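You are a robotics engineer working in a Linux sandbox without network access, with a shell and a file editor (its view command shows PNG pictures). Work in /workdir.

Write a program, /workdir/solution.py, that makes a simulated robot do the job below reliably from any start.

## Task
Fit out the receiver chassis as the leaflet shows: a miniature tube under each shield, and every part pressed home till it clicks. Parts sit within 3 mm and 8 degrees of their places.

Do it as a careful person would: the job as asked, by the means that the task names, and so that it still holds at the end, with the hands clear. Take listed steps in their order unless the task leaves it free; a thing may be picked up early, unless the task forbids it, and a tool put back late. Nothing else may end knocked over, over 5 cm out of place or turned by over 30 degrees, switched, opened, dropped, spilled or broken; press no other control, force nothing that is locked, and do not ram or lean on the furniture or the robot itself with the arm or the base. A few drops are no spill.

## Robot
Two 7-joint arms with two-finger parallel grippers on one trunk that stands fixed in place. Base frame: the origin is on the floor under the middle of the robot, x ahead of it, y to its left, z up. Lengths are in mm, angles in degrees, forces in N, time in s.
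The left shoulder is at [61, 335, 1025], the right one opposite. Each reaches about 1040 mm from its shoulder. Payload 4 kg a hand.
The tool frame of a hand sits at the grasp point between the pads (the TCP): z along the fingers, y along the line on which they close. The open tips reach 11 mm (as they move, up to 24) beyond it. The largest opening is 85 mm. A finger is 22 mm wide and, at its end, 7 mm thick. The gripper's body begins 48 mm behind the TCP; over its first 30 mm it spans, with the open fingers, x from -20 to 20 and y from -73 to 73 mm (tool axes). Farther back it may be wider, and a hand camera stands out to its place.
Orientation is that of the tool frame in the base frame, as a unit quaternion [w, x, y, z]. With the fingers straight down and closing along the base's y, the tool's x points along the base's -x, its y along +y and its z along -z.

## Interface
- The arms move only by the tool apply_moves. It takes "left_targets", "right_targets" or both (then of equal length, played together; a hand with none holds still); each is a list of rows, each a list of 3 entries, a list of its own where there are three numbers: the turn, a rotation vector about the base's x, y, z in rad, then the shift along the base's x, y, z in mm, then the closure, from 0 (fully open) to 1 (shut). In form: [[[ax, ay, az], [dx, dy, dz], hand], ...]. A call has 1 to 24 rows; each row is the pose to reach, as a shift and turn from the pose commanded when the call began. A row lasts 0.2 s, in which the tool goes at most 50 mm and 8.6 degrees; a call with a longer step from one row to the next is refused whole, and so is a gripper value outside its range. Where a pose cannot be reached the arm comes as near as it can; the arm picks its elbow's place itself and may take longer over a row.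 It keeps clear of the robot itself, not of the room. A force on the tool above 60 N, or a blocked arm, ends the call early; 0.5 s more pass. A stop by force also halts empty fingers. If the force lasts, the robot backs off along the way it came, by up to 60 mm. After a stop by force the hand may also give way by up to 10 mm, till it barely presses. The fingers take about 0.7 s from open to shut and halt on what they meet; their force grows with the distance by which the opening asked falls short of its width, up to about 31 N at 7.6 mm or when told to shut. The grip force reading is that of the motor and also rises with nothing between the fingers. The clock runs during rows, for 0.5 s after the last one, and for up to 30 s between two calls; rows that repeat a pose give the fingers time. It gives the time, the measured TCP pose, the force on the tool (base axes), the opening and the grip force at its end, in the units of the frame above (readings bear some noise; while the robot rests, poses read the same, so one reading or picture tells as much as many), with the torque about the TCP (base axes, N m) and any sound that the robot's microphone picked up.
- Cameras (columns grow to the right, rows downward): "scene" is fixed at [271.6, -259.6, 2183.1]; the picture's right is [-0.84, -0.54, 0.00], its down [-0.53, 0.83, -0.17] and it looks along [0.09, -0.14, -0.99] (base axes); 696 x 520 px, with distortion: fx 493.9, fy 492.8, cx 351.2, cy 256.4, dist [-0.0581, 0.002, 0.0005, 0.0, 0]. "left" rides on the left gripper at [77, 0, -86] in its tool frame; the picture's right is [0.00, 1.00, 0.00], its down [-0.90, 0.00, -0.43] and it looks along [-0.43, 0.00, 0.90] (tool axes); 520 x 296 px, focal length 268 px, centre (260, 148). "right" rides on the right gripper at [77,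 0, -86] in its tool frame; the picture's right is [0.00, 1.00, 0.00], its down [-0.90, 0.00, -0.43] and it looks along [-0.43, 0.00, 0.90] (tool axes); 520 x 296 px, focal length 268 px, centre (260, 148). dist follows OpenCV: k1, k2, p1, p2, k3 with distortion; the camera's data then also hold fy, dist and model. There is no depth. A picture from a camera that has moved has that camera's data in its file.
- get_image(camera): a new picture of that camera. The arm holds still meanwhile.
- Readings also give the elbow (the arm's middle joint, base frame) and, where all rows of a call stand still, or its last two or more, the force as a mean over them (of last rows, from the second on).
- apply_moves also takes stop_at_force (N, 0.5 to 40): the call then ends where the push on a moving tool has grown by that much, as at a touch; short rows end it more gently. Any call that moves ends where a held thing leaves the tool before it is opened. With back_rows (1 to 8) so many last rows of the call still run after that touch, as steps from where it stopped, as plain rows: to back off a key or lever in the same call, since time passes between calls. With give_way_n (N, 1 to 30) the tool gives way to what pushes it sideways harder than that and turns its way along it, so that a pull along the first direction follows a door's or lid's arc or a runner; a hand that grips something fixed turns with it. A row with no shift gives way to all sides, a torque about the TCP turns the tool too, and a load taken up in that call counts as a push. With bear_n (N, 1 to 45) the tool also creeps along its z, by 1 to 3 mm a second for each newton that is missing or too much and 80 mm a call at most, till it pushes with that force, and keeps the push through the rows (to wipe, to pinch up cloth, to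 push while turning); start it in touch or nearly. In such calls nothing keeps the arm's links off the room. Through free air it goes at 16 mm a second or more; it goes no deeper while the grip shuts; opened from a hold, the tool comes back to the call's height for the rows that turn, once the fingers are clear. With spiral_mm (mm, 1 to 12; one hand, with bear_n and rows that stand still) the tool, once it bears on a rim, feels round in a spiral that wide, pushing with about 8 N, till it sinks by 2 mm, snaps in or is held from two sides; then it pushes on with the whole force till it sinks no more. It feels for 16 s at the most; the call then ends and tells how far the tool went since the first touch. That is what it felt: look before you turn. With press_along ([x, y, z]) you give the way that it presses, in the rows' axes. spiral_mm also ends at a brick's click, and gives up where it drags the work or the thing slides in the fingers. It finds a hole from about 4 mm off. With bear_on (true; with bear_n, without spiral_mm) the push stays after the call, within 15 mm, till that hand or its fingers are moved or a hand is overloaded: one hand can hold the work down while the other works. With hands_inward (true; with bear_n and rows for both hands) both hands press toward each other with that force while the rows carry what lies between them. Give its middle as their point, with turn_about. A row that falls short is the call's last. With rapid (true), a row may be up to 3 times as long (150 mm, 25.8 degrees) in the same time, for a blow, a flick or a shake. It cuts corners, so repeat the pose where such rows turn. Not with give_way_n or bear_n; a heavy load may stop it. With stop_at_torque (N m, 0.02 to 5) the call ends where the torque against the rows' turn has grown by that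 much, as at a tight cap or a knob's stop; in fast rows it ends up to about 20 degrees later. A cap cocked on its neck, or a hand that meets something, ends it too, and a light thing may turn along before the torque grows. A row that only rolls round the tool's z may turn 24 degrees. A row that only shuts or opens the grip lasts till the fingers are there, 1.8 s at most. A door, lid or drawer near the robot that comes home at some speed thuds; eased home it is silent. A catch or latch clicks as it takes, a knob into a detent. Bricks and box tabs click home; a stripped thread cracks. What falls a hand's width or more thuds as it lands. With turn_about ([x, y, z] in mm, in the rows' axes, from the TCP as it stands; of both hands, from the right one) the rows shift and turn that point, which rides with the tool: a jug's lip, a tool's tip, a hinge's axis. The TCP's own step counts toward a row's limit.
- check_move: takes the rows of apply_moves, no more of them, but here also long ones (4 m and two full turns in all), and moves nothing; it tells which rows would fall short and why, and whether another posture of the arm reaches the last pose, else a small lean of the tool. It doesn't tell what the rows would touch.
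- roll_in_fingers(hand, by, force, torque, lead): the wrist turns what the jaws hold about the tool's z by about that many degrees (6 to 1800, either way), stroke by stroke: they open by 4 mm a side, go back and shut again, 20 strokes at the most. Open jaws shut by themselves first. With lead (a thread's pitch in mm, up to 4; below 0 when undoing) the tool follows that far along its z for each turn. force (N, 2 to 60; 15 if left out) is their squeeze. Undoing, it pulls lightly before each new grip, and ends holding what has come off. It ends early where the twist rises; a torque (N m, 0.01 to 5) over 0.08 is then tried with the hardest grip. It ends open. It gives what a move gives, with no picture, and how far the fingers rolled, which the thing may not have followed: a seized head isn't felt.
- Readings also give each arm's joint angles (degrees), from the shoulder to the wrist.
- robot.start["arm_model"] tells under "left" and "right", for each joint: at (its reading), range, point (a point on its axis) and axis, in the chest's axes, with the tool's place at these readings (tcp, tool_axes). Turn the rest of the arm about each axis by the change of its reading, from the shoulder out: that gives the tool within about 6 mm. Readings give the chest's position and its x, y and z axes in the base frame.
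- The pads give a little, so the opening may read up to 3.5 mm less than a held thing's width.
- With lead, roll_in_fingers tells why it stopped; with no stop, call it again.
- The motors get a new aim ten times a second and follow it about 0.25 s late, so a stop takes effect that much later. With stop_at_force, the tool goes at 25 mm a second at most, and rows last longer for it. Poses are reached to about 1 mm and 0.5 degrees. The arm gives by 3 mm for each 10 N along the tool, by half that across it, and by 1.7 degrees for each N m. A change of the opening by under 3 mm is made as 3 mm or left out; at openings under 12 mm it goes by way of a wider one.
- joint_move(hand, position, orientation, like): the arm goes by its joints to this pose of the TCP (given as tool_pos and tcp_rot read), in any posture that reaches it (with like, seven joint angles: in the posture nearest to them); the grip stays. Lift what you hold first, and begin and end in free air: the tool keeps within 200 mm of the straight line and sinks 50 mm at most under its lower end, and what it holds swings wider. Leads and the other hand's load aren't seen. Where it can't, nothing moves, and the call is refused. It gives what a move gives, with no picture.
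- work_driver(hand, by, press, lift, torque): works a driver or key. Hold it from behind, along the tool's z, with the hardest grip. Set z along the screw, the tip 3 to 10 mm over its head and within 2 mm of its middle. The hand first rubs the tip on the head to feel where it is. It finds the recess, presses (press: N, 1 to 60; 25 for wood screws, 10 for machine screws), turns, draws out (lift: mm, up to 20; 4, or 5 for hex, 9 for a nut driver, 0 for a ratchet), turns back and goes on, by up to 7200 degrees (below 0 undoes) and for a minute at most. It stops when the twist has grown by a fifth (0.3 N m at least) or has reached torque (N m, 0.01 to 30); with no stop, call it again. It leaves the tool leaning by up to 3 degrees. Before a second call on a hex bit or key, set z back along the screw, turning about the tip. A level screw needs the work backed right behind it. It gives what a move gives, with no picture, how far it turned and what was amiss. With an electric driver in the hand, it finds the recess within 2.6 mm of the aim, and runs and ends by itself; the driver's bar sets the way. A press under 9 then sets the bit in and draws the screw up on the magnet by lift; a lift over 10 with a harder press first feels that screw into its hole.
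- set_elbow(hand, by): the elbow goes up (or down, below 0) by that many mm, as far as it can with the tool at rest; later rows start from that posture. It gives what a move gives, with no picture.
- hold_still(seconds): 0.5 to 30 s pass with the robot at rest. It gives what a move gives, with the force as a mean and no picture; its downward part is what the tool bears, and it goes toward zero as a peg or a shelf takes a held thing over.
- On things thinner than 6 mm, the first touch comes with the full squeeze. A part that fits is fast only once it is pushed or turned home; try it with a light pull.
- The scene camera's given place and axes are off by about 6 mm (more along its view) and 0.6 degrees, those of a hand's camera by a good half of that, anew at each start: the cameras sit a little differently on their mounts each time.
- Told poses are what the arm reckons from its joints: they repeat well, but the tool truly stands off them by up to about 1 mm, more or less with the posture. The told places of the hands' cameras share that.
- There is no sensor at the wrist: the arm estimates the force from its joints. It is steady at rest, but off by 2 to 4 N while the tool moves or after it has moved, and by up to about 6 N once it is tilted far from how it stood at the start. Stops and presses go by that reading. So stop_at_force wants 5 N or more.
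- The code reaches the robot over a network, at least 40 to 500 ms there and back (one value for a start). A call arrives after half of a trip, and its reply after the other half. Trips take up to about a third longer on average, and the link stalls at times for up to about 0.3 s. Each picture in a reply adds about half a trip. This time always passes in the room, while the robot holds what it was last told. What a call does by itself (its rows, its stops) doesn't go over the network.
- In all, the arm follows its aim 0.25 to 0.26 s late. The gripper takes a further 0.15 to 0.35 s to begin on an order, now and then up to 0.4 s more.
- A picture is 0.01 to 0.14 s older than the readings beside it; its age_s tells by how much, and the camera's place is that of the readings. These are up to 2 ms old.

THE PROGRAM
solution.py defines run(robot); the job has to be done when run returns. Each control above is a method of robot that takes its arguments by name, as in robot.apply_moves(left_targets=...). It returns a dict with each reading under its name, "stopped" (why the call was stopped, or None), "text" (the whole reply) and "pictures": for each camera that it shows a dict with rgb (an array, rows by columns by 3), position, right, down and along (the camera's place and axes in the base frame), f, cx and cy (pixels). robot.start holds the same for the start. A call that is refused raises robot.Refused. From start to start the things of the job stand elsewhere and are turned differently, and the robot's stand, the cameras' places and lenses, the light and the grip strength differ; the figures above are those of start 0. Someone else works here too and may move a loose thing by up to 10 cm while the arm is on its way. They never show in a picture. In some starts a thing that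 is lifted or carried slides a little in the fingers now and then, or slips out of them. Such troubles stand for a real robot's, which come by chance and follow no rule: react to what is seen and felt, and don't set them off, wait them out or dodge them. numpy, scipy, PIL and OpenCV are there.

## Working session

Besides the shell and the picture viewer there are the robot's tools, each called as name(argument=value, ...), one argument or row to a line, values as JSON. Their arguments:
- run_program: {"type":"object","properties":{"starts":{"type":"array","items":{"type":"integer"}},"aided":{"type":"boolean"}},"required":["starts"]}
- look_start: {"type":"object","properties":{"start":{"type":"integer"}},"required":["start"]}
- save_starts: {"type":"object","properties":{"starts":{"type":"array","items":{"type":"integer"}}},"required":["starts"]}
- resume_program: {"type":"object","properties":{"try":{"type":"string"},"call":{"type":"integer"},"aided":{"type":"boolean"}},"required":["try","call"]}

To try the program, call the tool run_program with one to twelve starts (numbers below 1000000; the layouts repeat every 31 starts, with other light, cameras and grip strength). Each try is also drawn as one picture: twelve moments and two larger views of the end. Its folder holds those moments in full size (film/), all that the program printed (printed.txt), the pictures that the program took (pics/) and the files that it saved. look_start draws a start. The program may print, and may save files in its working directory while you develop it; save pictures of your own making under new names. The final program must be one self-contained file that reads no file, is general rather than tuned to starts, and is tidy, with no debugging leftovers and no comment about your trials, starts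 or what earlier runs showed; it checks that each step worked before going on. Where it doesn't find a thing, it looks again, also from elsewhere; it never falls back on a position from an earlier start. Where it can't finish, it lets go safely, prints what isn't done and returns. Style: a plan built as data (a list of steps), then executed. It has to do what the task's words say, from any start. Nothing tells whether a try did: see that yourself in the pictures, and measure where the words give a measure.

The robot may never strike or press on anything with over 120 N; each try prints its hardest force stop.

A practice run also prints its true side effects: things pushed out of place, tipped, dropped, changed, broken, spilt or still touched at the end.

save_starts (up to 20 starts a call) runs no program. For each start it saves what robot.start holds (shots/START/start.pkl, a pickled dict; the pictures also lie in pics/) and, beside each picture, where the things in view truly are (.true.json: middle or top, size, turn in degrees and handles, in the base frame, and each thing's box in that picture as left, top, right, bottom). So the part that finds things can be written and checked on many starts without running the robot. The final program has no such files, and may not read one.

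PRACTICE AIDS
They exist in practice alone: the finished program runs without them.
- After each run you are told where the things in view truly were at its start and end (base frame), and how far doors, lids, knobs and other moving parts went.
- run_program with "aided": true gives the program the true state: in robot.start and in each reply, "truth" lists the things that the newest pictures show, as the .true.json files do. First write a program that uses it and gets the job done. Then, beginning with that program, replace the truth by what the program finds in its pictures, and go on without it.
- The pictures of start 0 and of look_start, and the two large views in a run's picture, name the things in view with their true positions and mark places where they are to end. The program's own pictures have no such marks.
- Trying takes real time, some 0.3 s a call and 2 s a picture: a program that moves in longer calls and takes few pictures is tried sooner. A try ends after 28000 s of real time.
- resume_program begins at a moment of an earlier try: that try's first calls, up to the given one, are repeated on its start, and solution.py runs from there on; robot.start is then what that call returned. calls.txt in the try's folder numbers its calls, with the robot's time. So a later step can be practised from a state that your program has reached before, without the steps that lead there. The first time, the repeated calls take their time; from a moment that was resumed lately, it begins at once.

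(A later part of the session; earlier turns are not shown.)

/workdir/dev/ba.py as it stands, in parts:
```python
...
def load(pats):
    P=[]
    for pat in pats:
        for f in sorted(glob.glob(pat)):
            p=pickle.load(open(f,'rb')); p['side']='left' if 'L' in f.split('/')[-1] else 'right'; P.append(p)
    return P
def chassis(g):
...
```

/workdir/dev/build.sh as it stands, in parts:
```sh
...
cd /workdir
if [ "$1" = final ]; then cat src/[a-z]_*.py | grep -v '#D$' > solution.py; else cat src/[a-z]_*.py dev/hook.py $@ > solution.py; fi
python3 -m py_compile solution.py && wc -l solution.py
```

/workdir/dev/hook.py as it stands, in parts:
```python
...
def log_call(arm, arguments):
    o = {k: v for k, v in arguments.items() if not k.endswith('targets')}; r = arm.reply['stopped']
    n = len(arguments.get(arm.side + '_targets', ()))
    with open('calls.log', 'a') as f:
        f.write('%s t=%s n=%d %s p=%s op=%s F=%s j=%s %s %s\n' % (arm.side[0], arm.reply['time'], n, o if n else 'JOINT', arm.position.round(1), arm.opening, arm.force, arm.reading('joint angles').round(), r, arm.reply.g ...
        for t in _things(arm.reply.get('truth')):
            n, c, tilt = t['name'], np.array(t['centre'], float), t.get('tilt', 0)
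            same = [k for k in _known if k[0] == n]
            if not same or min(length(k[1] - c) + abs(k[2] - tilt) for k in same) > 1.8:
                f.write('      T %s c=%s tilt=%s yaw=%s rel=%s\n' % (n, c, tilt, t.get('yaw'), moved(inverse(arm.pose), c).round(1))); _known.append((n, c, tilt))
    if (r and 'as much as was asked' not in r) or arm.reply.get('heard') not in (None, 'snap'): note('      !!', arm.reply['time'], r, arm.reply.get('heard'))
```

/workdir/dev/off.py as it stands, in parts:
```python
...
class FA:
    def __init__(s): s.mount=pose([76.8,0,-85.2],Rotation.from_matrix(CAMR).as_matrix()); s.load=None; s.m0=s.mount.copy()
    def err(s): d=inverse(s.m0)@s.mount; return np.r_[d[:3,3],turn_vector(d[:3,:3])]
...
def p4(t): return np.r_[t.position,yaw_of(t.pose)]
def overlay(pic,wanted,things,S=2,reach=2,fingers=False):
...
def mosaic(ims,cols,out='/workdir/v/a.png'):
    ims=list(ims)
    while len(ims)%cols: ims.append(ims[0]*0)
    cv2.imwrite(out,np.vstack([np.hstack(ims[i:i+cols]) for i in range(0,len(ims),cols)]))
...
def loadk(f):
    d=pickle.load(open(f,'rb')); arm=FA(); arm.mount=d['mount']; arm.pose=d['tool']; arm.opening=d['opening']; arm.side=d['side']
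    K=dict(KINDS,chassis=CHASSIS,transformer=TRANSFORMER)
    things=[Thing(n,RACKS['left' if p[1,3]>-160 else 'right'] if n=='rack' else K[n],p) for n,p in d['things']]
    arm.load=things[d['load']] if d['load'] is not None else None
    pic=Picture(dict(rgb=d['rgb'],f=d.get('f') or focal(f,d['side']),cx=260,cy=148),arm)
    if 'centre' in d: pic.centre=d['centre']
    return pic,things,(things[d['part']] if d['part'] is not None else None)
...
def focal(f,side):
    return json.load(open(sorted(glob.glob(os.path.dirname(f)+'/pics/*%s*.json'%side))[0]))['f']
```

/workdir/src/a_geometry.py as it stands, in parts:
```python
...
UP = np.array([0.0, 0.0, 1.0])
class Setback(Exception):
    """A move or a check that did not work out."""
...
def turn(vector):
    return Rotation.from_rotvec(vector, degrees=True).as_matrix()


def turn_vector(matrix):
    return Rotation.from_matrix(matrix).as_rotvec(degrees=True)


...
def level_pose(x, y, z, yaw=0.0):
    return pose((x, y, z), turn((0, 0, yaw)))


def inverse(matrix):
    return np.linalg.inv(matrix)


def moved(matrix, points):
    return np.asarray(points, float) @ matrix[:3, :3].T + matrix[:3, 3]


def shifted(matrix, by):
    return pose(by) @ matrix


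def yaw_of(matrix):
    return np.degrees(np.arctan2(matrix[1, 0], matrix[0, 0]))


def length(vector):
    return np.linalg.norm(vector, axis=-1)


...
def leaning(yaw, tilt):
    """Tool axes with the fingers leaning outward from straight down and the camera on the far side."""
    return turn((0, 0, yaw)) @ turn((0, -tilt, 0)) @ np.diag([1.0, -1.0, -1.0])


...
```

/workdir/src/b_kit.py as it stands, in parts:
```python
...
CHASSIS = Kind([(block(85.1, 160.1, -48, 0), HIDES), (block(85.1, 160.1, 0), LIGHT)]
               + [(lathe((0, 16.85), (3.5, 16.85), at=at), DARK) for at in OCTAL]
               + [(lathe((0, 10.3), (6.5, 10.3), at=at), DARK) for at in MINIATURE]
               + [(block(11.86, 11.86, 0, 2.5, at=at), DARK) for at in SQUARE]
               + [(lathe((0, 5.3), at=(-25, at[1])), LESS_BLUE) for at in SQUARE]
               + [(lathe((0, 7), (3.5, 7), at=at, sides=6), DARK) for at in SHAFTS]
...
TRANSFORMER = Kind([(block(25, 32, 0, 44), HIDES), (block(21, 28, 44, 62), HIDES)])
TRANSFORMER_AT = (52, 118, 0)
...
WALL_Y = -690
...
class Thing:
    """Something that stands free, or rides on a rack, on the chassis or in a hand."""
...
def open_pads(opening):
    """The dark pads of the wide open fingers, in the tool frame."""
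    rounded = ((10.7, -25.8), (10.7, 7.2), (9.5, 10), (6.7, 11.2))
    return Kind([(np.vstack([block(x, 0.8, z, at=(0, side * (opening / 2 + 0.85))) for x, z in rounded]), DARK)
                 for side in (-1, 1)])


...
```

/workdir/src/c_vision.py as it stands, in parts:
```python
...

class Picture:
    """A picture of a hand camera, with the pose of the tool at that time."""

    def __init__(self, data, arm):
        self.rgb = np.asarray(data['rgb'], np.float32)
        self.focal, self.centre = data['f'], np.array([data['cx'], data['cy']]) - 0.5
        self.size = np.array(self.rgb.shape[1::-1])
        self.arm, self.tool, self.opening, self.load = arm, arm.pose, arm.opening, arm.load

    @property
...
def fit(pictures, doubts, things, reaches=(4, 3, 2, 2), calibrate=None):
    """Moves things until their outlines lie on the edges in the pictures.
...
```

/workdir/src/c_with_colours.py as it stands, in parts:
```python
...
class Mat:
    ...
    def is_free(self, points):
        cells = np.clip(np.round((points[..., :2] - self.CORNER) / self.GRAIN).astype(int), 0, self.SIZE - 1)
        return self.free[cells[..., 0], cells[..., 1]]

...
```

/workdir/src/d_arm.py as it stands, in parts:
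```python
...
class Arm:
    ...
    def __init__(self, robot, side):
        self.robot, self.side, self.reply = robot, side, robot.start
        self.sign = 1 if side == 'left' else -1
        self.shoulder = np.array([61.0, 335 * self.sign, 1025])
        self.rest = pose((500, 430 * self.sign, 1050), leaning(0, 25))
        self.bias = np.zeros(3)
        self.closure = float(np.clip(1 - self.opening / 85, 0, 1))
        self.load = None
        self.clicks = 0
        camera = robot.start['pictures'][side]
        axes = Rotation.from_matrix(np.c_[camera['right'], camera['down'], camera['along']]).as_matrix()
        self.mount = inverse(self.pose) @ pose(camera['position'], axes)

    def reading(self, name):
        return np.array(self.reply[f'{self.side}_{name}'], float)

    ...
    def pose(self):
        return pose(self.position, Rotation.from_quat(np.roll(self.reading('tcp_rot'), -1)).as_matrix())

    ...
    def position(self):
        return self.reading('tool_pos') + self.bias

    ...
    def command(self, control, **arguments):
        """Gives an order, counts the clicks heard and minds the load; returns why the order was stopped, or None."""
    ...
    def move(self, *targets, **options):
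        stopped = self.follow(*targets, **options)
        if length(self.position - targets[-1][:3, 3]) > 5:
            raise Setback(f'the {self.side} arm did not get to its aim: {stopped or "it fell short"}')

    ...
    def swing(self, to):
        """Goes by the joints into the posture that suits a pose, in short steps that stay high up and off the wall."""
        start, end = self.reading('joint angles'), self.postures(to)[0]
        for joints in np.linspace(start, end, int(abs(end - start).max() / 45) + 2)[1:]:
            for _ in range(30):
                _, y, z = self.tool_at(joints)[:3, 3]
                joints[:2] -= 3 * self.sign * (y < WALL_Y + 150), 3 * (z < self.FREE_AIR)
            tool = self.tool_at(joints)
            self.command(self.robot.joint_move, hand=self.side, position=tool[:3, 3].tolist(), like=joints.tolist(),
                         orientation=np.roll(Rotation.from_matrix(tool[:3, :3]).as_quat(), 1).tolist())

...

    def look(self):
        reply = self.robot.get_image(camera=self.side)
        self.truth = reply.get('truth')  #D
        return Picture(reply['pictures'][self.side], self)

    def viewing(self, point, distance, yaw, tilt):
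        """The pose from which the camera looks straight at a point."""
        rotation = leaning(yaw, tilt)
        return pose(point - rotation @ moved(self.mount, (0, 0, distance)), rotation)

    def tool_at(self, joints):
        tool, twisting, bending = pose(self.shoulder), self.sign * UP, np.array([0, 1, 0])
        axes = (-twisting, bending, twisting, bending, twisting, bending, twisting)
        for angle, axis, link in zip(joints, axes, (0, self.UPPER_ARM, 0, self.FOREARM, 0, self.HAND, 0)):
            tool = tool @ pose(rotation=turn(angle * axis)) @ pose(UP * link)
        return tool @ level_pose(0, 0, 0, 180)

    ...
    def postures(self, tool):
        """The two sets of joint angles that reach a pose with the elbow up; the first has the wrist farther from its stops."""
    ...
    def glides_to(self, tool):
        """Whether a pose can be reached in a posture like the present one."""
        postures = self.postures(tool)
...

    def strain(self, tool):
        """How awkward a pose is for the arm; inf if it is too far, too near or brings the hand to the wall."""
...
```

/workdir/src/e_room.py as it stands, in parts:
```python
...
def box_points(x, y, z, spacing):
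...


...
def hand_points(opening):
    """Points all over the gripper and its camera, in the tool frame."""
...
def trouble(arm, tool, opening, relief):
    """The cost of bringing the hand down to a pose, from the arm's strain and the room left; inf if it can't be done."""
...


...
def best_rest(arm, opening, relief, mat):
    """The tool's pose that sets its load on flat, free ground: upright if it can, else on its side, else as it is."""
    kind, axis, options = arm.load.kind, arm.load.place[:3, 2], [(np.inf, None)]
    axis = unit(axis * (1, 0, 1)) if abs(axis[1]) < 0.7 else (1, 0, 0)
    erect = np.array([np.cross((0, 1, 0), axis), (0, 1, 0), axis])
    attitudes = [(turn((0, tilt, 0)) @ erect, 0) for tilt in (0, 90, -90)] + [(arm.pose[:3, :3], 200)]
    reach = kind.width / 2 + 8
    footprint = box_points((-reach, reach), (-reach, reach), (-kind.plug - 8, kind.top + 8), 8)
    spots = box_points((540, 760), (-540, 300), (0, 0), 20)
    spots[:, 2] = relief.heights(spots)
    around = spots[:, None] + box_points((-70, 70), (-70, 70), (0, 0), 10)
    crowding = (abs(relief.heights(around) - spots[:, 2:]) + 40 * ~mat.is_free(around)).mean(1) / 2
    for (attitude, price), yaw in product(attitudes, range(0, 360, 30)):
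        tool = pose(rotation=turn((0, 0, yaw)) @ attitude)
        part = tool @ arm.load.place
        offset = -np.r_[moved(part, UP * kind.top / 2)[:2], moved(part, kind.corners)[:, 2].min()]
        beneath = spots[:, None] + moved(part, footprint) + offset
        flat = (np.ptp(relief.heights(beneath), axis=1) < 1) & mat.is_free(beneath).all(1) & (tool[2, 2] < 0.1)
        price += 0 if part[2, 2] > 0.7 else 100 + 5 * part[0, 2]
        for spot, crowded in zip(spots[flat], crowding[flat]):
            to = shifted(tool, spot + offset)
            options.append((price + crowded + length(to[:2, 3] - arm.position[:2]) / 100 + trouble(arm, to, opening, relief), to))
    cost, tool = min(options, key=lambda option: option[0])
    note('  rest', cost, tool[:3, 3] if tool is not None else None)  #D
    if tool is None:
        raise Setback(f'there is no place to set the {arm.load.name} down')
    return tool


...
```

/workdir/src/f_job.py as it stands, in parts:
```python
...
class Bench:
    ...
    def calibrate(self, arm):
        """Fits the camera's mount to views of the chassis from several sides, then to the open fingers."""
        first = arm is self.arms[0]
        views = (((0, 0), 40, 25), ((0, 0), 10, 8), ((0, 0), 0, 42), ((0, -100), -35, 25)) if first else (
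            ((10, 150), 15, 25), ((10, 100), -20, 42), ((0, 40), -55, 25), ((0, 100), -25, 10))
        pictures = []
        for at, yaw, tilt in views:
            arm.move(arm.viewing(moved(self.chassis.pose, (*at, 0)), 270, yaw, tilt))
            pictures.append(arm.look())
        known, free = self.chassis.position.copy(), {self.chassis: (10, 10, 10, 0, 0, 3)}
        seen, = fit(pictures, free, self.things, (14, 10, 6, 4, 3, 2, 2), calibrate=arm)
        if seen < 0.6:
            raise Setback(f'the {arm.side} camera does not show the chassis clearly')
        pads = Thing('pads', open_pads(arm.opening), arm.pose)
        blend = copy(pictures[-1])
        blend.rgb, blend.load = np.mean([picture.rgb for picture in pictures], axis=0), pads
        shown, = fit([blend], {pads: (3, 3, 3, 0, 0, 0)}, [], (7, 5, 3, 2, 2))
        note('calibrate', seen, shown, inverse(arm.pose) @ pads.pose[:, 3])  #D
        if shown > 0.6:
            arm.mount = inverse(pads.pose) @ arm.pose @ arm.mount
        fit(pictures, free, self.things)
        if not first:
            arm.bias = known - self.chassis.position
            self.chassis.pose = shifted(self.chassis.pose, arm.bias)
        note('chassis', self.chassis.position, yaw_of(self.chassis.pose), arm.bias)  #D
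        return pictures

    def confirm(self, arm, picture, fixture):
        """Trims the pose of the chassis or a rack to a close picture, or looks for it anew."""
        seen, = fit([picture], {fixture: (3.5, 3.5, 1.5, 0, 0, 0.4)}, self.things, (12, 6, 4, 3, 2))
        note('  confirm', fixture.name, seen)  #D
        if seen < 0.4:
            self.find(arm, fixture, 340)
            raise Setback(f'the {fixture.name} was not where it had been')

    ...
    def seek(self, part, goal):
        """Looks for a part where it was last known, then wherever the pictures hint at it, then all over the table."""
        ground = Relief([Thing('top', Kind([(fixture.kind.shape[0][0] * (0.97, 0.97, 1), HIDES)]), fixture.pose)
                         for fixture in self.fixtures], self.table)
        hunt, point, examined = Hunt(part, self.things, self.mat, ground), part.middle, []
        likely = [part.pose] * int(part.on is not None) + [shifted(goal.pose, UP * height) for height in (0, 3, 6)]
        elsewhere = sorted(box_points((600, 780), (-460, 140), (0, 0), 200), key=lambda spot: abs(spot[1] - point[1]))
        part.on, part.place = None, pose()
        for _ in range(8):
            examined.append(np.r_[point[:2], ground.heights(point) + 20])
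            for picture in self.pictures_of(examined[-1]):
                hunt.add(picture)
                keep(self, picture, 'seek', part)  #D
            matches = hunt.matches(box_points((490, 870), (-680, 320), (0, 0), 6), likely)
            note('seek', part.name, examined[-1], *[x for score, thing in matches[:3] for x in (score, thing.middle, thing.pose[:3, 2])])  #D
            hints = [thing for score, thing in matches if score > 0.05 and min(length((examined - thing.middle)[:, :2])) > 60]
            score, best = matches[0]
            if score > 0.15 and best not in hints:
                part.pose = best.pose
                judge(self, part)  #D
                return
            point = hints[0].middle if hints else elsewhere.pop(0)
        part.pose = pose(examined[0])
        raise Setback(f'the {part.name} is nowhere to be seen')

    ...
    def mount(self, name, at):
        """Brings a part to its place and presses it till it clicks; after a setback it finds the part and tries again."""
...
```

```bash
cd /workdir && awk '/# take black/{n++} n==1' runs/020_start70/calls.log | cut -c1-200 | head -12; echo ...;  awk '/# stand up/{n++} n==1' runs/020_start70/calls.log | cut -c1-200 | head -24
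```

```text
# take black tube right
r t=144.5 n=2 {} p=[801.8  76.2 839.9] op=33.2 F=[-1.1  1.  -1.4] j=[ 14.  69. -34.  45.  29.  38.   7.] None None
r t=146.4 n=6 {'stop_at_force': 8} p=[801.8  76.8 810.4] op=33.2 F=[-0.5  1.6 -1.6] j=[ 15.  71. -33.  46.  29.  36.   6.] None None
r t=147.7 n=1 {} p=[801.8  76.8 810.8] op=25.7 F=[-0.3  1.6 -1.5] j=[ 15.  71. -33.  46.  29.  36.   6.] None None
#   gripped 25.7
r t=149.7 n=3 {} p=[801.8  76.7 827.5] op=25.7 F=[-0.4  1.5 -2.6] j=[ 15.  70. -33.  45.  29.  37.   6.] None None
      T black metal tube c=[808.  82. 793.] tilt=0 yaw=-87.0 rel=[-13.    0.3  33. ]
r t=151.8 n=16 {} p=[782.4   9.7 968.7] op=0.0 F=[ 1.   2.5 -2.7] j=[  7.  55. -38.  52.  26.  46.   8.] stopped in row 6 (right hand): the held thing left the tool; the commanded pose is now the meas
      T black metal tube c=[809. 126. 770.] tilt=94 yaw=93.0 rel=[-33.7 -68.8 218.7]
# SETBACK black tube the black tube slipped out of the fingers
r t=153.6 n=1 {} p=[782.4   9.8 968.7] op=8.0 F=[ 1.   2.8 -2.8] j=[  7.  55. -38.  52.  26.  46.   9.] None None
r t=154.5 n=1 {} p=[782.4   9.8 968.7] op=8.0 F=[ 0.9  2.7 -2.7] j=[  7.  55. -38.  52.  26.  46.   9.] None None
...
# stand up black tube left
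l t=209.5 n=16 {} p=[805.5 152.  818.7] op=35.5 F=[ 0.1 -1.6  0.9] j=[ 11.  64.   3.  43. -12.  56. -92.] None None
l t=211.6 n=7 {'stop_at_force': 8} p=[802.2 153.3 784.1] op=35.5 F=[-0.6 -1.1 -0.5] j=[ 11.  67.   3.  44. -13.  54. -91.] None None
l t=212.9 n=1 {} p=[802.2 153.3 784.2] op=26.0 F=[-0.5 -1.6 -0.4] j=[ 11.  67.   3.  44. -13.  54. -92.] None None
      T black metal tube c=[807. 125. 770.] tilt=94 yaw=80.0 rel=[-25.1   1.7  19.8]
#   gripped 26.0
l t=214.2 n=3 {} p=[802.5 153.2 802. ] op=26.0 F=[-0.9 -0.9 -2.2] j=[ 11.  65.   3.  44. -13.  56. -92.] None None
      T black metal tube c=[808. 125. 788.] tilt=94 yaw=80.0 rel=[-25.    2.4  19.8]
#   rest 1.7625949980003668
#   swing
l t=217.8 n=8 {} p=[ 717.9  169.6 1019.9] op=26.0 F=[-0.4 -1.1 -1.9] j=[ 12.  42.   4.  53. -12.  70. -94.] None None
      T black metal tube c=[ 723.  141. 1006.] tilt=94 yaw=80.0 rel=[-25.4   2.   19.6]
l t=220.9 n=0 JOINT p=[ 922.7  359.1 1054.7] op=26.0 F=[ 0.1 -1.7 -1.7] j=[  4.  48.   5.  53.  16.  28. -79.] None None
      T black metal tube c=[ 935.  340. 1031.] tilt=58 yaw=-149.0 rel=[-25.3   1.1  20.9]
l t=223.0 n=0 JOINT p=[ 983.4  388.4 1069.8] op=0.0 F=[-1.6 -2.  -1.1] j=[ -4.  55.  -7.  47.  36.  16. -67.] stopped (left hand): the held thing left the tool; the commanded pose is now the measured 
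      T black metal tube c=[903. 306. 755.] tilt=94 yaw=-33.0 rel=[-305.9 -125.6   55.1]
# SETBACK black tube the black tube slipped out of the fingers
l t=224.3 n=1 {} p=[ 983.6  386.9 1070. ] op=8.0 F=[-1.9 -1.8 -0.5] j=[ -4.  55.  -7.  47.  36.  16. -67.] None None
l t=225.2 n=1 {} p=[ 983.6  386.9 1070. ] op=8.0 F=[-2.  -1.7 -0.4] j=[ -4.  55.  -7.  47.  36.  16. -67.] None None
l t=228.8 n=9 {} p=[907.4 379.1 906.4] op=84.8 F=[ 0.2 -1.5 -0.4] j=[-16.  59. -29.  58.  44.  24. -23.] None None
l t=231.4 n=7 {} p=[918.7 336.2 907.8] op=84.8 F=[-0.2 -2.2 -1. ] j=[  9.  64.   0.  42.  40.  44. -61.] None None
# seek black tube
l t=235.7 n=13 {} p=[567.  140.  942.5] op=84.8 F=[-1.3 -1.4 -0.9] j=[ 14.  25. -17. 102.  33.  36. -52.] None None
l t=239.9 n=16 {} p=[600.1  98.5 940.4] op=84.8 F=[ 0.7 -0.5 -0.9] j=[  3.  51. -47.  61.  35.  81.  46.] None None
```

```bash
cd /workdir && for d in runs/020_start54 runs/020_start65 runs/020_start70 runs/017_start69; do grep -E '^(find|calibrate|chassis)' $d/log.txt; echo; done;  grep -E '^(find|calib|chassis)' runs/012_start54/log.txt; head -32 runs/020_start54/calls.log | grep -v ' T ' | cut -c1-150
```

```text
find chassis 0.76 0.99 [660.2 -166.3 785.9] 0.09
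calibrate 0.98 0.82 [-0.2 -1.0 0.7 1.0]
chassis [660.0 -164.3 788.3] 0.67 [0.0 0.0 0.0]
find rack 0.69 1.00 [668.8 -422.2 756.9] 0.75
calibrate 0.84 0.33 [3.1 0.0 0.2 1.0]
chassis [660.0 -164.3 788.3] 2.58 [-2.7 -4.6 1.7]
find rack 0.73 0.99 [669.3 100.4 756.1] 7.11

find chassis 0.76 1.00 [658.2 -167.6 783.6] 0.23
calibrate 0.97 0.84 [-0.5 -1.4 0.9 1.0]
chassis [659.7 -165.4 787.2] 0.40 [0.0 0.0 0.0]
find rack 0.55 1.00 [681.8 -454.0 755.3] 20.05
calibrate 1.00 0.77 [-1.3 -1.1 0.2 1.0]
chassis [659.7 -165.4 787.2] 0.61 [-1.4 -1.5 -0.4]
find rack 0.72 1.00 [654.2 93.1 754.4] 4.69

find chassis 0.77 1.00 [663.6 -166.4 791.6] -0.27
calibrate 0.94 0.89 [-0.4 -0.4 -0.3 1.0]
chassis [658.9 -165.4 787.6] 0.29 [0.0 0.0 0.0]
find rack 0.69 1.00 [649.7 -441.2 755.4] 11.38
calibrate 0.99 0.91 [-2.4 -0.1 1.7 1.0]
chassis [658.9 -165.4 787.6] 0.05 [-2.2 0.3 0.2]
find rack 0.69 1.00 [702.9 102.8 756.6] 2.78

find chassis 0.75 0.97 [663.4 -168.4 779.9] 0.17
calibrate 0.99 0.87 [0.0 -0.5 -0.4 1.0]
chassis [659.6 -165.3 788.2] 0.19 [0.0 0.0 0.0]
find rack 0.66 1.00 [678.4 -447.2 756.7] 12.66
calibrate 0.99 0.94 [-0.3 0.0 0.1 1.0]
chassis [659.6 -165.3 788.2] 0.46 [-0.5 -0.4 0.4]
find rack 0.69 0.98 [650.7 91.5 756.6] -9.02

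find chassis 0.75 0.95 [659.8 -167.9 785.5] 0.11
calibrate 0.99 0.88 [1.3 -1.3 0.3 1.0]
chassis [659.7 -164.9 788.6] 0.31 [0.0 0.0 0.0]
find rack 0.70 0.89 [667.3 -421.3 756.4] 0.52
calibrate 0.99 0.98 [-1.9 -0.5 0.5 1.0]
chassis [659.7 -164.9 788.6] 0.19 [-0.9 0.3 0.5]
find rack 0.73 0.90 [675.4 100.1 756.6] 4.74
r t=2.8 n=7 {} p=[ 480.  -450.1 1049.9] op=85.2 F=[-2.5  0.6 -0.3] j=[ -23.   18.  -10.   84.    3.   78. -167.] None None
r t=6.4 n=0 JOINT p=[ 487.7 -447.9 1046. ] op=85.2 F=[-1.5 -0.8 -0.7] j=[ -24.   16.   -9.   88.    1.   72. -128.] None None
r t=9.2 n=0 JOINT p=[ 493.  -440.4 1045.1] op=85.2 F=[-0.6 -1.4 -0.7] j=[-22.  13.  -6.  92.  -2.  65. -90.] None None
r t=12.0 n=0 JOINT p=[ 496.9 -433.9 1045.3] op=85.2 F=[-0.6 -0.9 -0.4] j=[-20.  10.  -4.  97.  -5.  58. -52.] None None
r t=14.8 n=0 JOINT p=[ 499.3 -431.3 1046.4] op=85.2 F=[ 0.2 -0.3 -0.2] j=[-21.   7.  -4. 102.  -8.  52. -14.] None None
r t=17.6 n=0 JOINT p=[ 499.9 -430.  1050.5] op=85.2 F=[-0.4 -0.4  0.1] j=[-24.   4.  -7. 107. -10.  45.  24.] None None
l t=18.7 n=2 {} p=[ 480.   162.3 1050. ] op=85.2 F=[1.1 0.7 3.1] j=[ -6.  25. -43.  80.  17.  81. 143.] None None
l t=21.5 n=0 JOINT p=[ 503.7  237.7 1034.8] op=85.2 F=[2.4 0.  2.7] j=[-11.  19. -30.  88.   9.  69. 103.] None None
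l t=24.4 n=0 JOINT p=[ 511.8  325.6 1036. ] op=85.2 F=[ 0.6 -0.9 -0.4] j=[-14.  12. -13.  97.  -2.  58.  64.] None None
l t=27.3 n=0 JOINT p=[ 499.6  430.2 1050.5] op=85.2 F=[1.5 0.8 2.6] j=[-20.   4.  -2. 107. -10.  45.  24.] None None
r t=30.2 n=10 {} p=[ 629.6 -158.9 1077.8] op=85.2 F=[ 0.   0.2 -0.6] j=[ 14.  23. -12.  77.  17.  58. -30.] None None
# find chassis 0.7608907
r t=34.5 n=6 {} p=[ 635.3 -186.   947.5] op=85.2 F=[ 0.6 -0.6  0.9] j=[-13.  34. -32.  91.   8.  37.  24.] None None
r t=36.5 n=5 {} p=[ 676.3 -162.9  947.5] op=85.2 F=[-0.9 -0.5  0.5] j=[ 10.  45. -13.  59.  11.  70. -12.] None None
r t=39.1 n=6 {} p=[ 583.3 -165.4  929.8] op=85.2 F=[ 1.6 -0.9  0.3] j=[ 58.  27.  42. 121.  45.  -1. -71.] None None
r t=41.3 n=6 {} p=[ 634.7 -247.7  947.3] op=85.2 F=[-0.4  1.  -0.9] j=[ 27.  32.  14.  89.  17.  46. -62.] None None
```

```bash
cd /workdir && ls runs/020_start54/pics | head -30 | tr '\n' ' '; cat runs/020_start54/pics/003*.json; cat > dev/cal.py <<'E'
exec(open('/workdir/dev/off.py').read())
def loadrun(d):
    out={'right':[], 'left':[]}; arms={'right':FA(),'left':FA()}
    fs=sorted(glob.glob(d+'/pics/0*.json'))[3:13]
    for f in fs:
        side='left' if 'left' in f else 'right'; arm=arms[side]
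        j=json.load(open(f)); cam=pose(j['position'],Rotation.from_matrix(np.c_[j['right'],j['down'],j['along']]).as_matrix())
        arm.pose=cam@inverse(arm.m0); arm.opening=85.
        out[side].append(Picture(dict(j,rgb=cv2.imread(f[:-4]+'png')[:,:,::-1]),arm))
    return arms,out
def scene(P):
    ch=Thing('chassis',CHASSIS,P); return ch,[ch,Thing('transformer',TRANSFORMER,pose(TRANSFORMER_AT),ch)]
if __name__=='__main__':
    arms,pics=loadrun('/workdir/runs/020_start54'); arm=arms['left']; V=pics['left'][:4]
    ch,things=scene(level_pose(660,-164.3,788.3,0.67)); ims=[overlay(p,[ch],things,1) for p in V]
    for reaches in ((14,),(10,),(6,),(4,3,2,2),(14,10,6,4,3,2,2),(14,10,6,4,3,2,2)):
        print(reaches,fit(V,{ch:(10,10,10,0,0,3)},things,reaches,calibrate=arm),p4(ch),arm.err())
        if len(reaches)==4: ims+=[overlay(p,[ch],things,1) for p in V]
    mosaic([ims[i] for i in (0,4,1,5,2,6,3,7)],2)
E
python3 dev/cal.py
```

```text
000_left.json 000_left.png 000_right.json 000_right.png 000_scene.json 000_scene.png 017_right.json 017_right.png 019_right.json 019_right.png 022_right.json 022_right.png 024_right.json 024_right.png 026_right.json 026_right.png 029_right.json 029_right.png 033_left.json 033_left.png 035_left.json 035_left.png 037_left.json 037_left.png 040_left.json 040_left.png 042_left.json 042_left.png 046_right.json 046_right.png (14,) [np.float64(0.8903043170559094)] [ 659.92 -164.37  786.5     0.16] [-0.23 -0.99 10.1  -0.06  0.17 -0.03]
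(10,) [np.float64(0.9584775086505191)] [ 660.01 -164.31  786.51    0.18] [-0.3  -1.37  9.89 -0.13  0.18 -0.06]
(6,) [np.float64(0.9757952973720608)] [ 659.99 -164.33  786.47    0.17] [-0.28 -1.44  9.95 -0.14  0.18 -0.04]
(4, 3, 2, 2) [np.float64(0.9965421853388658)] [ 659.99 -164.35  786.45    0.15] [-0.21 -1.53  9.94 -0.15  0.17 -0.02]
(14, 10, 6, 4, 3, 2, 2) [np.float64(0.9965421853388658)] [ 659.99 -164.36  786.45    0.15] [-0.21 -1.53  9.94 -0.15  0.17 -0.01]
(14, 10, 6, 4, 3, 2, 2) [np.float64(0.9965421853388658)] [ 659.98 -164.36  786.45    0.15] [-0.21 -1.53  9.94 -0.15  0.17 -0.01]cat: 'runs/020_start54/pics/003*.json': No such file or directory
```

View /workdir/v/a.png

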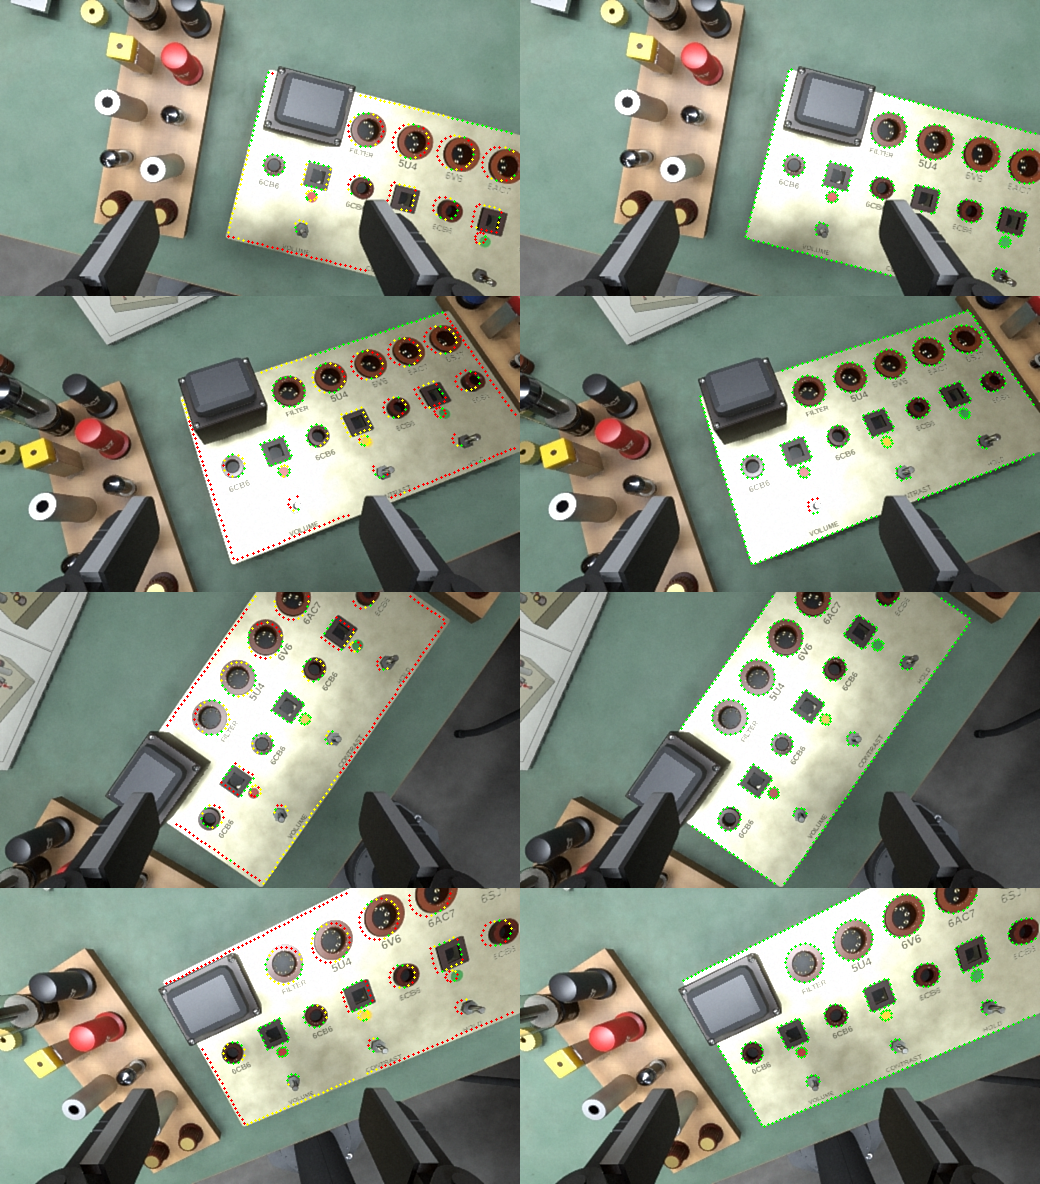

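```bash
cd /workdir && cat > /tmp/c2.py <<'E'
exec(open('/workdir/dev/cal.py').read().split("if __name__")[0])
arms,pics=loadrun('/workdir/runs/020_start54')
for s in pics:
    for p in pics[s]: print(s,p.tool[:3,3])
E
python3 /tmp/c2.py; grep -v ' T ' runs/020_start54/calls.log | sed -n '17,34p' | cut -c1-130; cat runs/020_start54/pics/035_left.json; sed -n '30,44p' runs/020_start54/calls.txt | cut -c1-200
```

```text
right [ 629.51 -158.35 1077.43]
right [ 635.57 -185.88  946.51]
right [ 676.55 -161.69  946.27]
right [ 582.91 -164.52  929.79]
right [ 634.55 -247.15  946.79]
right [ 641.44 -423.45  952.22]
left [636.92 -22.38 948.3 ]
left [595.35 -37.15 933.  ]
left [642.3  -96.38 947.97]
left [668.83 -67.72 951.2 ]
# calibrate 0.9823182711198428 0.8235294117647058
# chassis 0.6693192023895551
r t=44.0 n=7 {} p=[ 641.9 -424.4  952.6] op=85.2 F=[-0.2 -0.9 -0.7] j=[-35.  32. -35.  94.  26.  36. -10.] None None
# find rack 0.6937617
r t=46.9 n=7 {} p=[ 499.6 -429.1 1049.6] op=85.2 F=[ 0.  -0.9  0.3] j=[-63.   9. -51. 105.   2.  45.  13.] None None
l t=50.1 n=13 {} p=[638.3 -21.9 947.3] op=85.2 F=[ 2.5 -0.5  3.1] j=[ 40.  45.  -0.  63.  24.  60. -65.] None None
l t=52.5 n=6 {} p=[596.  -38.2 933.3] op=85.2 F=[ 1.  -1.3  2.4] j=[ 49.  32.  12. 102.  49.  10. -67.] None None
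l t=54.9 n=6 {} p=[642.6 -97.6 948.3] op=85.2 F=[1.4 1.3 3.2] j=[ 13.  53. -47.  60.  36.  55.   2.] None None
l t=57.1 n=5 {} p=[668.9 -68.6 950.7] op=85.2 F=[2.4 0.1 1.6] j=[ 27.  62. -34.  28.  33.  85. -17.] None None
# calibrate 0.8410825815405968 0.32989690721649484
# chassis 2.5759957430520086
l t=60.1 n=7 {} p=[630.6  93.2 965.7] op=85.2 F=[2.1 0.  2.2] j=[ 11.  34. -27.  85.  39.  48. -54.] None None
# find rack 0.7331063
l t=64.2 n=12 {} p=[ 500.1  429.9 1050.4] op=85.2 F=[3.3 0.  1.6] j=[-54.   8. -40. 106.  -3.  44.  17.] None None
r t=68.3 n=10 {} p=[ 768.3 -400.4  897.1] op=61.2 F=[ 0.5 -1.7  0.3] j=[-28.  61. -47.  51.  27.  65.  38.] None None
#   confirm rack 1.0
# take capacitor right
r t=69.8 n=2 {} p=[ 768.1 -399.   856.3] op=41.2 F=[ 0.4 -1.1  0.9] j=[-28.  63. -45.  53.  28.  60.  38.] None None
{"position": [595.4, -36.9, 1047.7], "right": [-0.341, -0.9401, 0.0021], "down": [-0.9013, 0.3262, -0.2849], "along": [0.2671, -0.0991, -0.9585], "f": 268.3, "cx": 260.0, "cy": 148.0, "age_s": 0.021}30 57.1 s apply_moves
31 57.3 s get_image
32 60.1 s apply_moves
33 60.3 s get_image
34 64.2 s apply_moves
35 68.3 s apply_moves
36 68.5 s get_image
37 69.8 s apply_moves
38 71.6 s apply_moves
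39 73.7 s apply_moves
40 75.0 s apply_moves
41 78.0 s apply_moves
42 78.2 s get_image
43 79.5 s apply_moves
44 81.2 s apply_moves
```

```bash
cd /workdir && cat > /tmp/c3.py <<'E'
exec(open('/workdir/dev/cal.py').read().split("if __name__")[0])
import hashlib
rows=[]
for d in sorted(glob.glob('/workdir/runs/0[12][057]_start*')):
    if not glob.glob(d+'/k*.pkl') or '010' in d: continue
    J={}
    for f in glob.glob(d+'/pics/*[lr]*[t].json'):
        J[hashlib.md5(cv2.imread(f[:-4]+'png')[:,:,::-1].tobytes()).hexdigest()]=json.load(open(f))
    D={}
    for f in sorted(glob.glob(d+'/k*.pkl')):
        k=pickle.load(open(f,'rb')); j=J.get(hashlib.md5(k['rgb'].tobytes()).hexdigest())
        if not j: continue
        cam=pose(j['position'],Rotation.from_matrix(np.c_[j['right'],j['down'],j['along']]).as_matrix())
        T=cam@inverse(FA().m0); E=np.r_[T[:3,3]-k['tool'][:3,3],turn_vector(T[:3,:3]@k['tool'][:3,:3].T)]
        D.setdefault(k['side'],[]).append((E,f.split('_')[-2]))
    for s,L in D.items():
        E=np.array([e for e,_ in L]); E[:,:3]-=np.median(E[:,:3],0)
        rows+=[(length(e[:3]),length(e[3:]),t=='seek') for e,(_,t) in zip(E,L)]
R=np.array(rows)
for k in (0,1):
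    r=R[R[:,2]==k]; print(len(r),np.percentile(r[:,0],(50,90,99,100)),np.percentile(r[:,1],(50,90,99,100)))
E
python3 /tmp/c3.py; python3 - <<'E'
import pickle,glob,json,numpy as np
from scipy.spatial.transform import Rotation as R
for f in sorted(glob.glob('/workdir/runs/020_start54/pics/*left.json'))[:5]:
    j=json.load(open(f)); M=np.c_[j['right'],j['down'],j['along']]; print(f[-14:],j['position'],np.degrees(np.arctan2(-M[0,0],-M[1,0])).round(2)*-1,j.get('age_s'))
E
```

```text
715 [0.43 0.83 2.34 3.83] [0.13 0.2  0.33 0.58]
162 [0.45 0.72 0.97 1.44] [0.14 0.22 0.26 0.29]
/000_left.json [441.7, 162.4, 1115.2] 179.94 0.047
/033_left.json [669.3, -13.7, 1058.0] 14.73 0.025
/035_left.json [595.4, -36.9, 1047.7] -19.94 0.021
/037_left.json [662.1, -124.1, 1057.5] -54.78 0.045
/040_left.json [723.8, -93.2, 1048.6] -24.84 0.04
```

```bash
cd /workdir && cat > /tmp/c4.py <<'E'
exec(open('/workdir/dev/cal.py').read().split("if __name__")[0])
for use in (0,1):
    arms,pics=loadrun('/workdir/runs/020_start54'); arm=arms['left']; V=pics['left'][:4]
    if use:
        for p,x in zip(V,([638.3,-21.9,947.3],[596,-38.2,933.3],[642.6,-97.6,948.3],[668.9,-68.6,950.7])): p.tool[:3,3]=x
    ch,things=scene(level_pose(660,-164.3,788.3,0.67))
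    print(fit(V,{ch:(10,10,10,0,0,3)},things,(14,10,6,4,3,2,2),calibrate=arm),p4(ch),arm.err())
k=pickle.load(open(sorted(glob.glob('/workdir/runs/020_start54/k*miniature*'))[0],'rb')); a=FA(); a.mount=k['mount']; print(a.err())
k=pickle.load(open(sorted(glob.glob('/workdir/runs/012_start54/k*look_miniature*'))[0],'rb')); a=FA(); a.mount=k['mount']; print(k['side'],a.err())
E
python3 /tmp/c4.py; cat runs/020_start54/pics/000_left.json; echo; sed -n '1,3p;26,32p' runs/020_start54/calls.txt | cut -c1-300
```

```text
[np.float64(0.9958534899792675)] [ 659.99 -164.35  786.46    0.15] [-0.19 -1.49  9.92 -0.14  0.17 -0.02]
[np.float64(0.9847328244274809)] [ 660.45 -163.15  787.22    0.77] [-1.93 -0.89  8.98 -0.43  0.23 -0.63]
[-7.23  1.34  9.85 -0.39  0.78 -2.41]
left [-0.17 -0.98  8.29 -0.03  0.2  -0.05]
{"position": [441.7, 162.4, 1115.2], "right": [0.0011, 1.0, -0.0001], "down": [0.9025, -0.0011, 0.4306], "along": [0.4306, -0.0006, -0.9025], "f": 268.3, "cx": 260.0, "cy": 148.0, "age_s": 0.047}
1 2.8 s apply_moves
2 6.4 s joint_move
3 9.2 s joint_move
26 52.5 s apply_moves
27 52.7 s get_image
28 54.9 s apply_moves
29 55.1 s get_image
30 57.1 s apply_moves
31 57.3 s get_image
32 60.1 s apply_moves
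```

```bash
cd /workdir && cat runs/01[25789]_*/log.txt runs/020_*/log.txt | grep '^calibrate' | awk '{print $2}' | sort -n | head -8 | tr '\n' ' '; echo; cat runs/01[25789]_*/log.txt runs/020_*/log.txt | grep '^calibrate' | awk '{print $3}' | sort -n | head -12 | tr '\n' ' '; cat runs/01[25789]_*/log.txt | grep -c '^calibrate'; python3 - <<'E'
import pickle,cv2,numpy as np
ims=[np.uint8(pickle.load(open(f'/workdir/runs/{d}/mat.pk','rb')))[::-1,::-1]*255 for d in ('020_start70','019_start1')]
sc=cv2.imread('/workdir/runs/020_start70/pics/000_scene.png')
m=cv2.cvtColor(np.vstack(ims+[np.zeros((120,400),np.uint8)]),cv2.COLOR_GRAY2BGR)
cv2.imwrite('/workdir/v/a.png',np.hstack([sc,m]))
E
```

```text
0.84 0.88 0.93 0.94 0.94 0.96 0.96 0.97 
0.33 0.66 0.70 0.72 0.73 0.74 0.74 0.74 0.75 0.76 0.77 0.77 72
```

View /workdir/v/a.png

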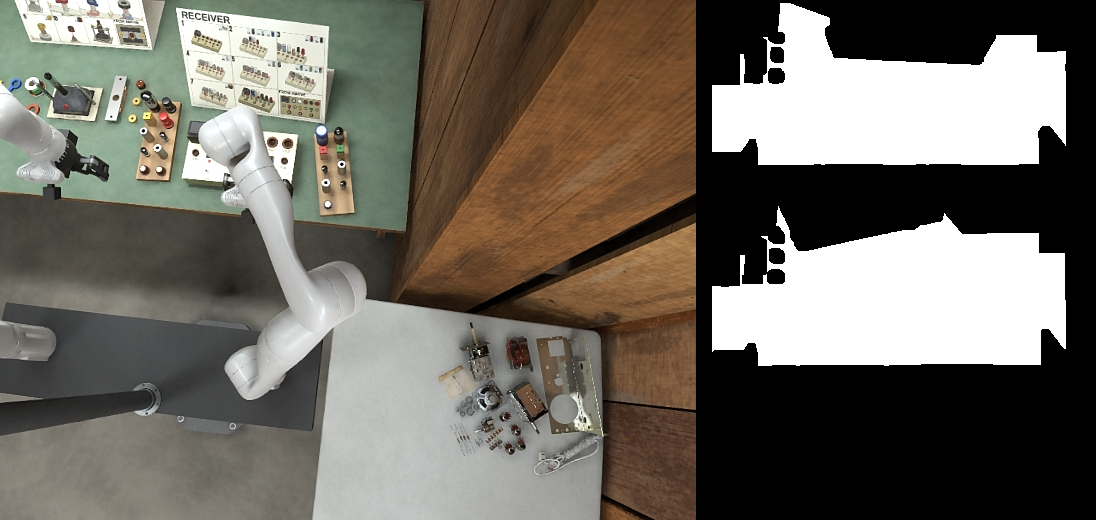

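```bash
cd /workdir && python3 - <<'E'
def sub(s, a, b):
    assert s.count(a) == 1, (s.count(a), a)
    return s.replace(a, b)
def between(s, a, b): return s[s.index(a):s.index(b)]
p='src/c_vision.py'; s=open(p).read()
s=sub(s,'''class Picture:
''','''def told_camera(data):
    return pose(data['position'], Rotation.from_matrix(np.c_[data['right'], data['down'], data['along']]).as_matrix())


class Picture:
''')
s=sub(s,"        self.arm, self.tool, self.opening, self.load = arm, arm.pose, arm.opening, arm.load\n","        self.arm, self.opening, self.load = arm, arm.opening, arm.load\n        self.tool = shifted(told_camera(data) @ inverse(arm.told_mount), arm.bias)\n")
open(p,'w').write(s)

p='src/d_arm.py'; s=open(p).read()
s=sub(s,between(s,"        camera = robot.start['pictures'][side]","\n    def reading"),"        self.mount = self.told_mount = inverse(self.pose) @ told_camera(robot.start['pictures'][side])\n")
s=sub(s,"    def look(self):\n","    def look(self):\n        \"\"\"A picture, taken once the arm has come to rest.\"\"\"\n        before = self.pose  #D\n        self.command(self.robot.hold_still, seconds=0.5)\n")
s=sub(s,"        return Picture(reply['pictures'][self.side], self)\n","        tool = Picture(reply['pictures'][self.side], self).tool  #D\n        note('    settle', *[x for a in (before, self.pose) for x in (length(a[:3, 3] - tool[:3, 3]), length(turn_vector(a[:3, :3] @ tool[:3, :3].T)))])  #D\n        return Picture(reply['pictures'][self.side], self)\n")
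s=sub(s,'''in short steps that stay high up and off the wall."""''','''in short steps that stay high, near and off the wall."""''')
s=sub(s,'''                _, y, z = self.tool_at(joints)[:3, 3]
                joints[:2] -= 3 * self.sign * (y < WALL_Y + 150), 3 * (z < self.FREE_AIR)
''','''                x, y, z = self.tool_at(joints)[:3, 3]
                joints[:4] += 3 * np.array([y < WALL_Y + 150, z < self.FREE_AIR, 0, x > 740 and joints[3] < 125]) * (-self.sign, -1, 0, 1)
''')
open(p,'w').write(s)

p='src/e_room.py'; s=open(p).read()
s=sub(s,'''            options.append((price + crowded + length(to[:2, 3] - arm.position[:2]) / 100 + trouble(arm, to, opening, relief), to))
''','''            hand = moved(to, hand_points(opening))
            if mat.is_free(hand[(hand[:, 2] < mat.height + 120) & (hand[:, 0] > 560)]).all():
                way = length(to[:2, 3] - arm.position[:2]) / 100 + 4 * (not arm.glides_to(to))
                options.append((price + crowded + way + trouble(arm, to, opening, relief), to))
''')
open(p,'w').write(s)

p='src/f_job.py'; s=open(p).read()
s=sub(s,between(s,"        pictures = []\n        for at, yaw, tilt in views:","    def confirm(self"),'''        known, free = self.chassis.pose, {self.chassis: (10, 10, 10, 0, 0, 3)}
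        for distance, enough in ((270, 0.9), (285, 0.8), (260, 0.6)):
            arm.mount, self.chassis.pose, pictures = arm.told_mount, known, []
            for at, yaw, tilt in views:
                arm.move(arm.viewing(moved(known, (*at, 0)), distance, yaw, tilt))
                pictures.append(arm.look())
            seen, = fit(pictures, free, self.things, (14, 10, 6, 4, 3, 2, 2), calibrate=arm)
            blend = copy(pictures[-1])
            pads = Thing('pads', open_pads(arm.opening), blend.tool)
            blend.rgb, blend.load = np.mean([picture.rgb for picture in pictures], axis=0), pads
            shown, = fit([blend], {pads: (3, 3, 3, 0, 0, 0)}, [], (7, 5, 3, 2, 2))
            note('calibrate', seen, shown, inverse(blend.tool) @ pads.pose[:, 3])  #D
            if shown > 0.5:
                arm.mount = inverse(pads.pose) @ blend.tool @ arm.mount
            if seen > enough and shown > 2 * (enough - 0.6):
                fit(pictures, free, self.things)
                if not first:
                    arm.bias = known[:3, 3] - self.chassis.position
                    self.chassis.pose = shifted(self.chassis.pose, arm.bias)
                note('chassis', self.chassis.position, yaw_of(self.chassis.pose), arm.bias)  #D
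                return pictures
        raise Setback(f'the {arm.side} camera does not show the chassis clearly')

''')
s=sub(s,"box_points((490, 870), (-680, 320), (0, 0), 6)","box_points((490, 930), (-680, 400), (0, 0), 6)")
open(p,'w').write(s)
p='dev/off.py'; s=open(p).read()
s=s.replace("s.m0=s.mount.copy()","s.m0=s.told_mount=s.mount.copy(); s.bias=np.zeros(3)")
s=s.replace("pic=Picture(dict(rgb=d['rgb'],f=d.get('f') or focal(f,d['side']),cx=260,cy=148),arm)","pic=Picture(dict(rgb=d['rgb'],f=d.get('f') or focal(f,d['side']),cx=260,cy=148,position=(0,0,0),right=(1,0,0),down=(0,1,0),along=(0,0,1)),arm); pic.tool=d['tool']")
open(p,'w').write(s)
p='dev/hook.py'; s=open(p).read()
s=s.replace("o if n else 'JOINT'","o if n else 'STILL' if 'seconds' in o else 'JOINT'")
open(p,'w').write(s)
E
cat > /tmp/sw.py <<'E'
exec(open('/workdir/dev/off.py').read())
def note(*a): pass
class R:
    start=pickle.load(open(sorted(glob.glob('/workdir/shots/*/start.pkl'))[0],'rb')); joint_move=None
import itertools
rng=np.random.default_rng(0); P=[]
for side in ('left','right'):
    arm=Arm(R,side); arm.command=lambda c,**k: P.append(np.r_[k['position'],k['like']])
    T=[]
    while len(T)<300:
        t=pose((rng.uniform(560,850),rng.uniform(-560,250),rng.uniform(770,900)),leaning(rng.uniform(-180,180),rng.uniform(0,90))@turn((0,0,rng.uniform(-180,180))))
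        if arm.strain(t)<6: T.append(t)
    for a,b in zip(T,T[1:]):
        arm.reply=dict(arm.reply); arm.reply[side+'_joint angles']=arm.postures(shifted(a,UP*150))[0]+(0,0,rng.uniform(-40,40),0,0,0,0); arm.swing(b)
P=np.array(P); print(len(P)); print(np.percentile(P,(0,1,50,99,100),axis=0).round())
E
python3 /tmp/sw.py; dev/build.sh
```

```text
2043
[[ 373. -540. 1020.  -38.   11.  -32.   19. -157. -110. -157.]
 [ 515. -524. 1020.  -21.   20.  -26.   28. -127.  -87. -134.]
 [ 724.  -70. 1038.   19.   37.    0.   78.   -0.   35.    3.]
 [ 740.  364. 1066.   48.   63.   26.  116.  127.   97.  137.]
 [ 740.  619. 1352.   51.   77.   32.  122.  158.  110.  156.]]
1340 solution.py
```

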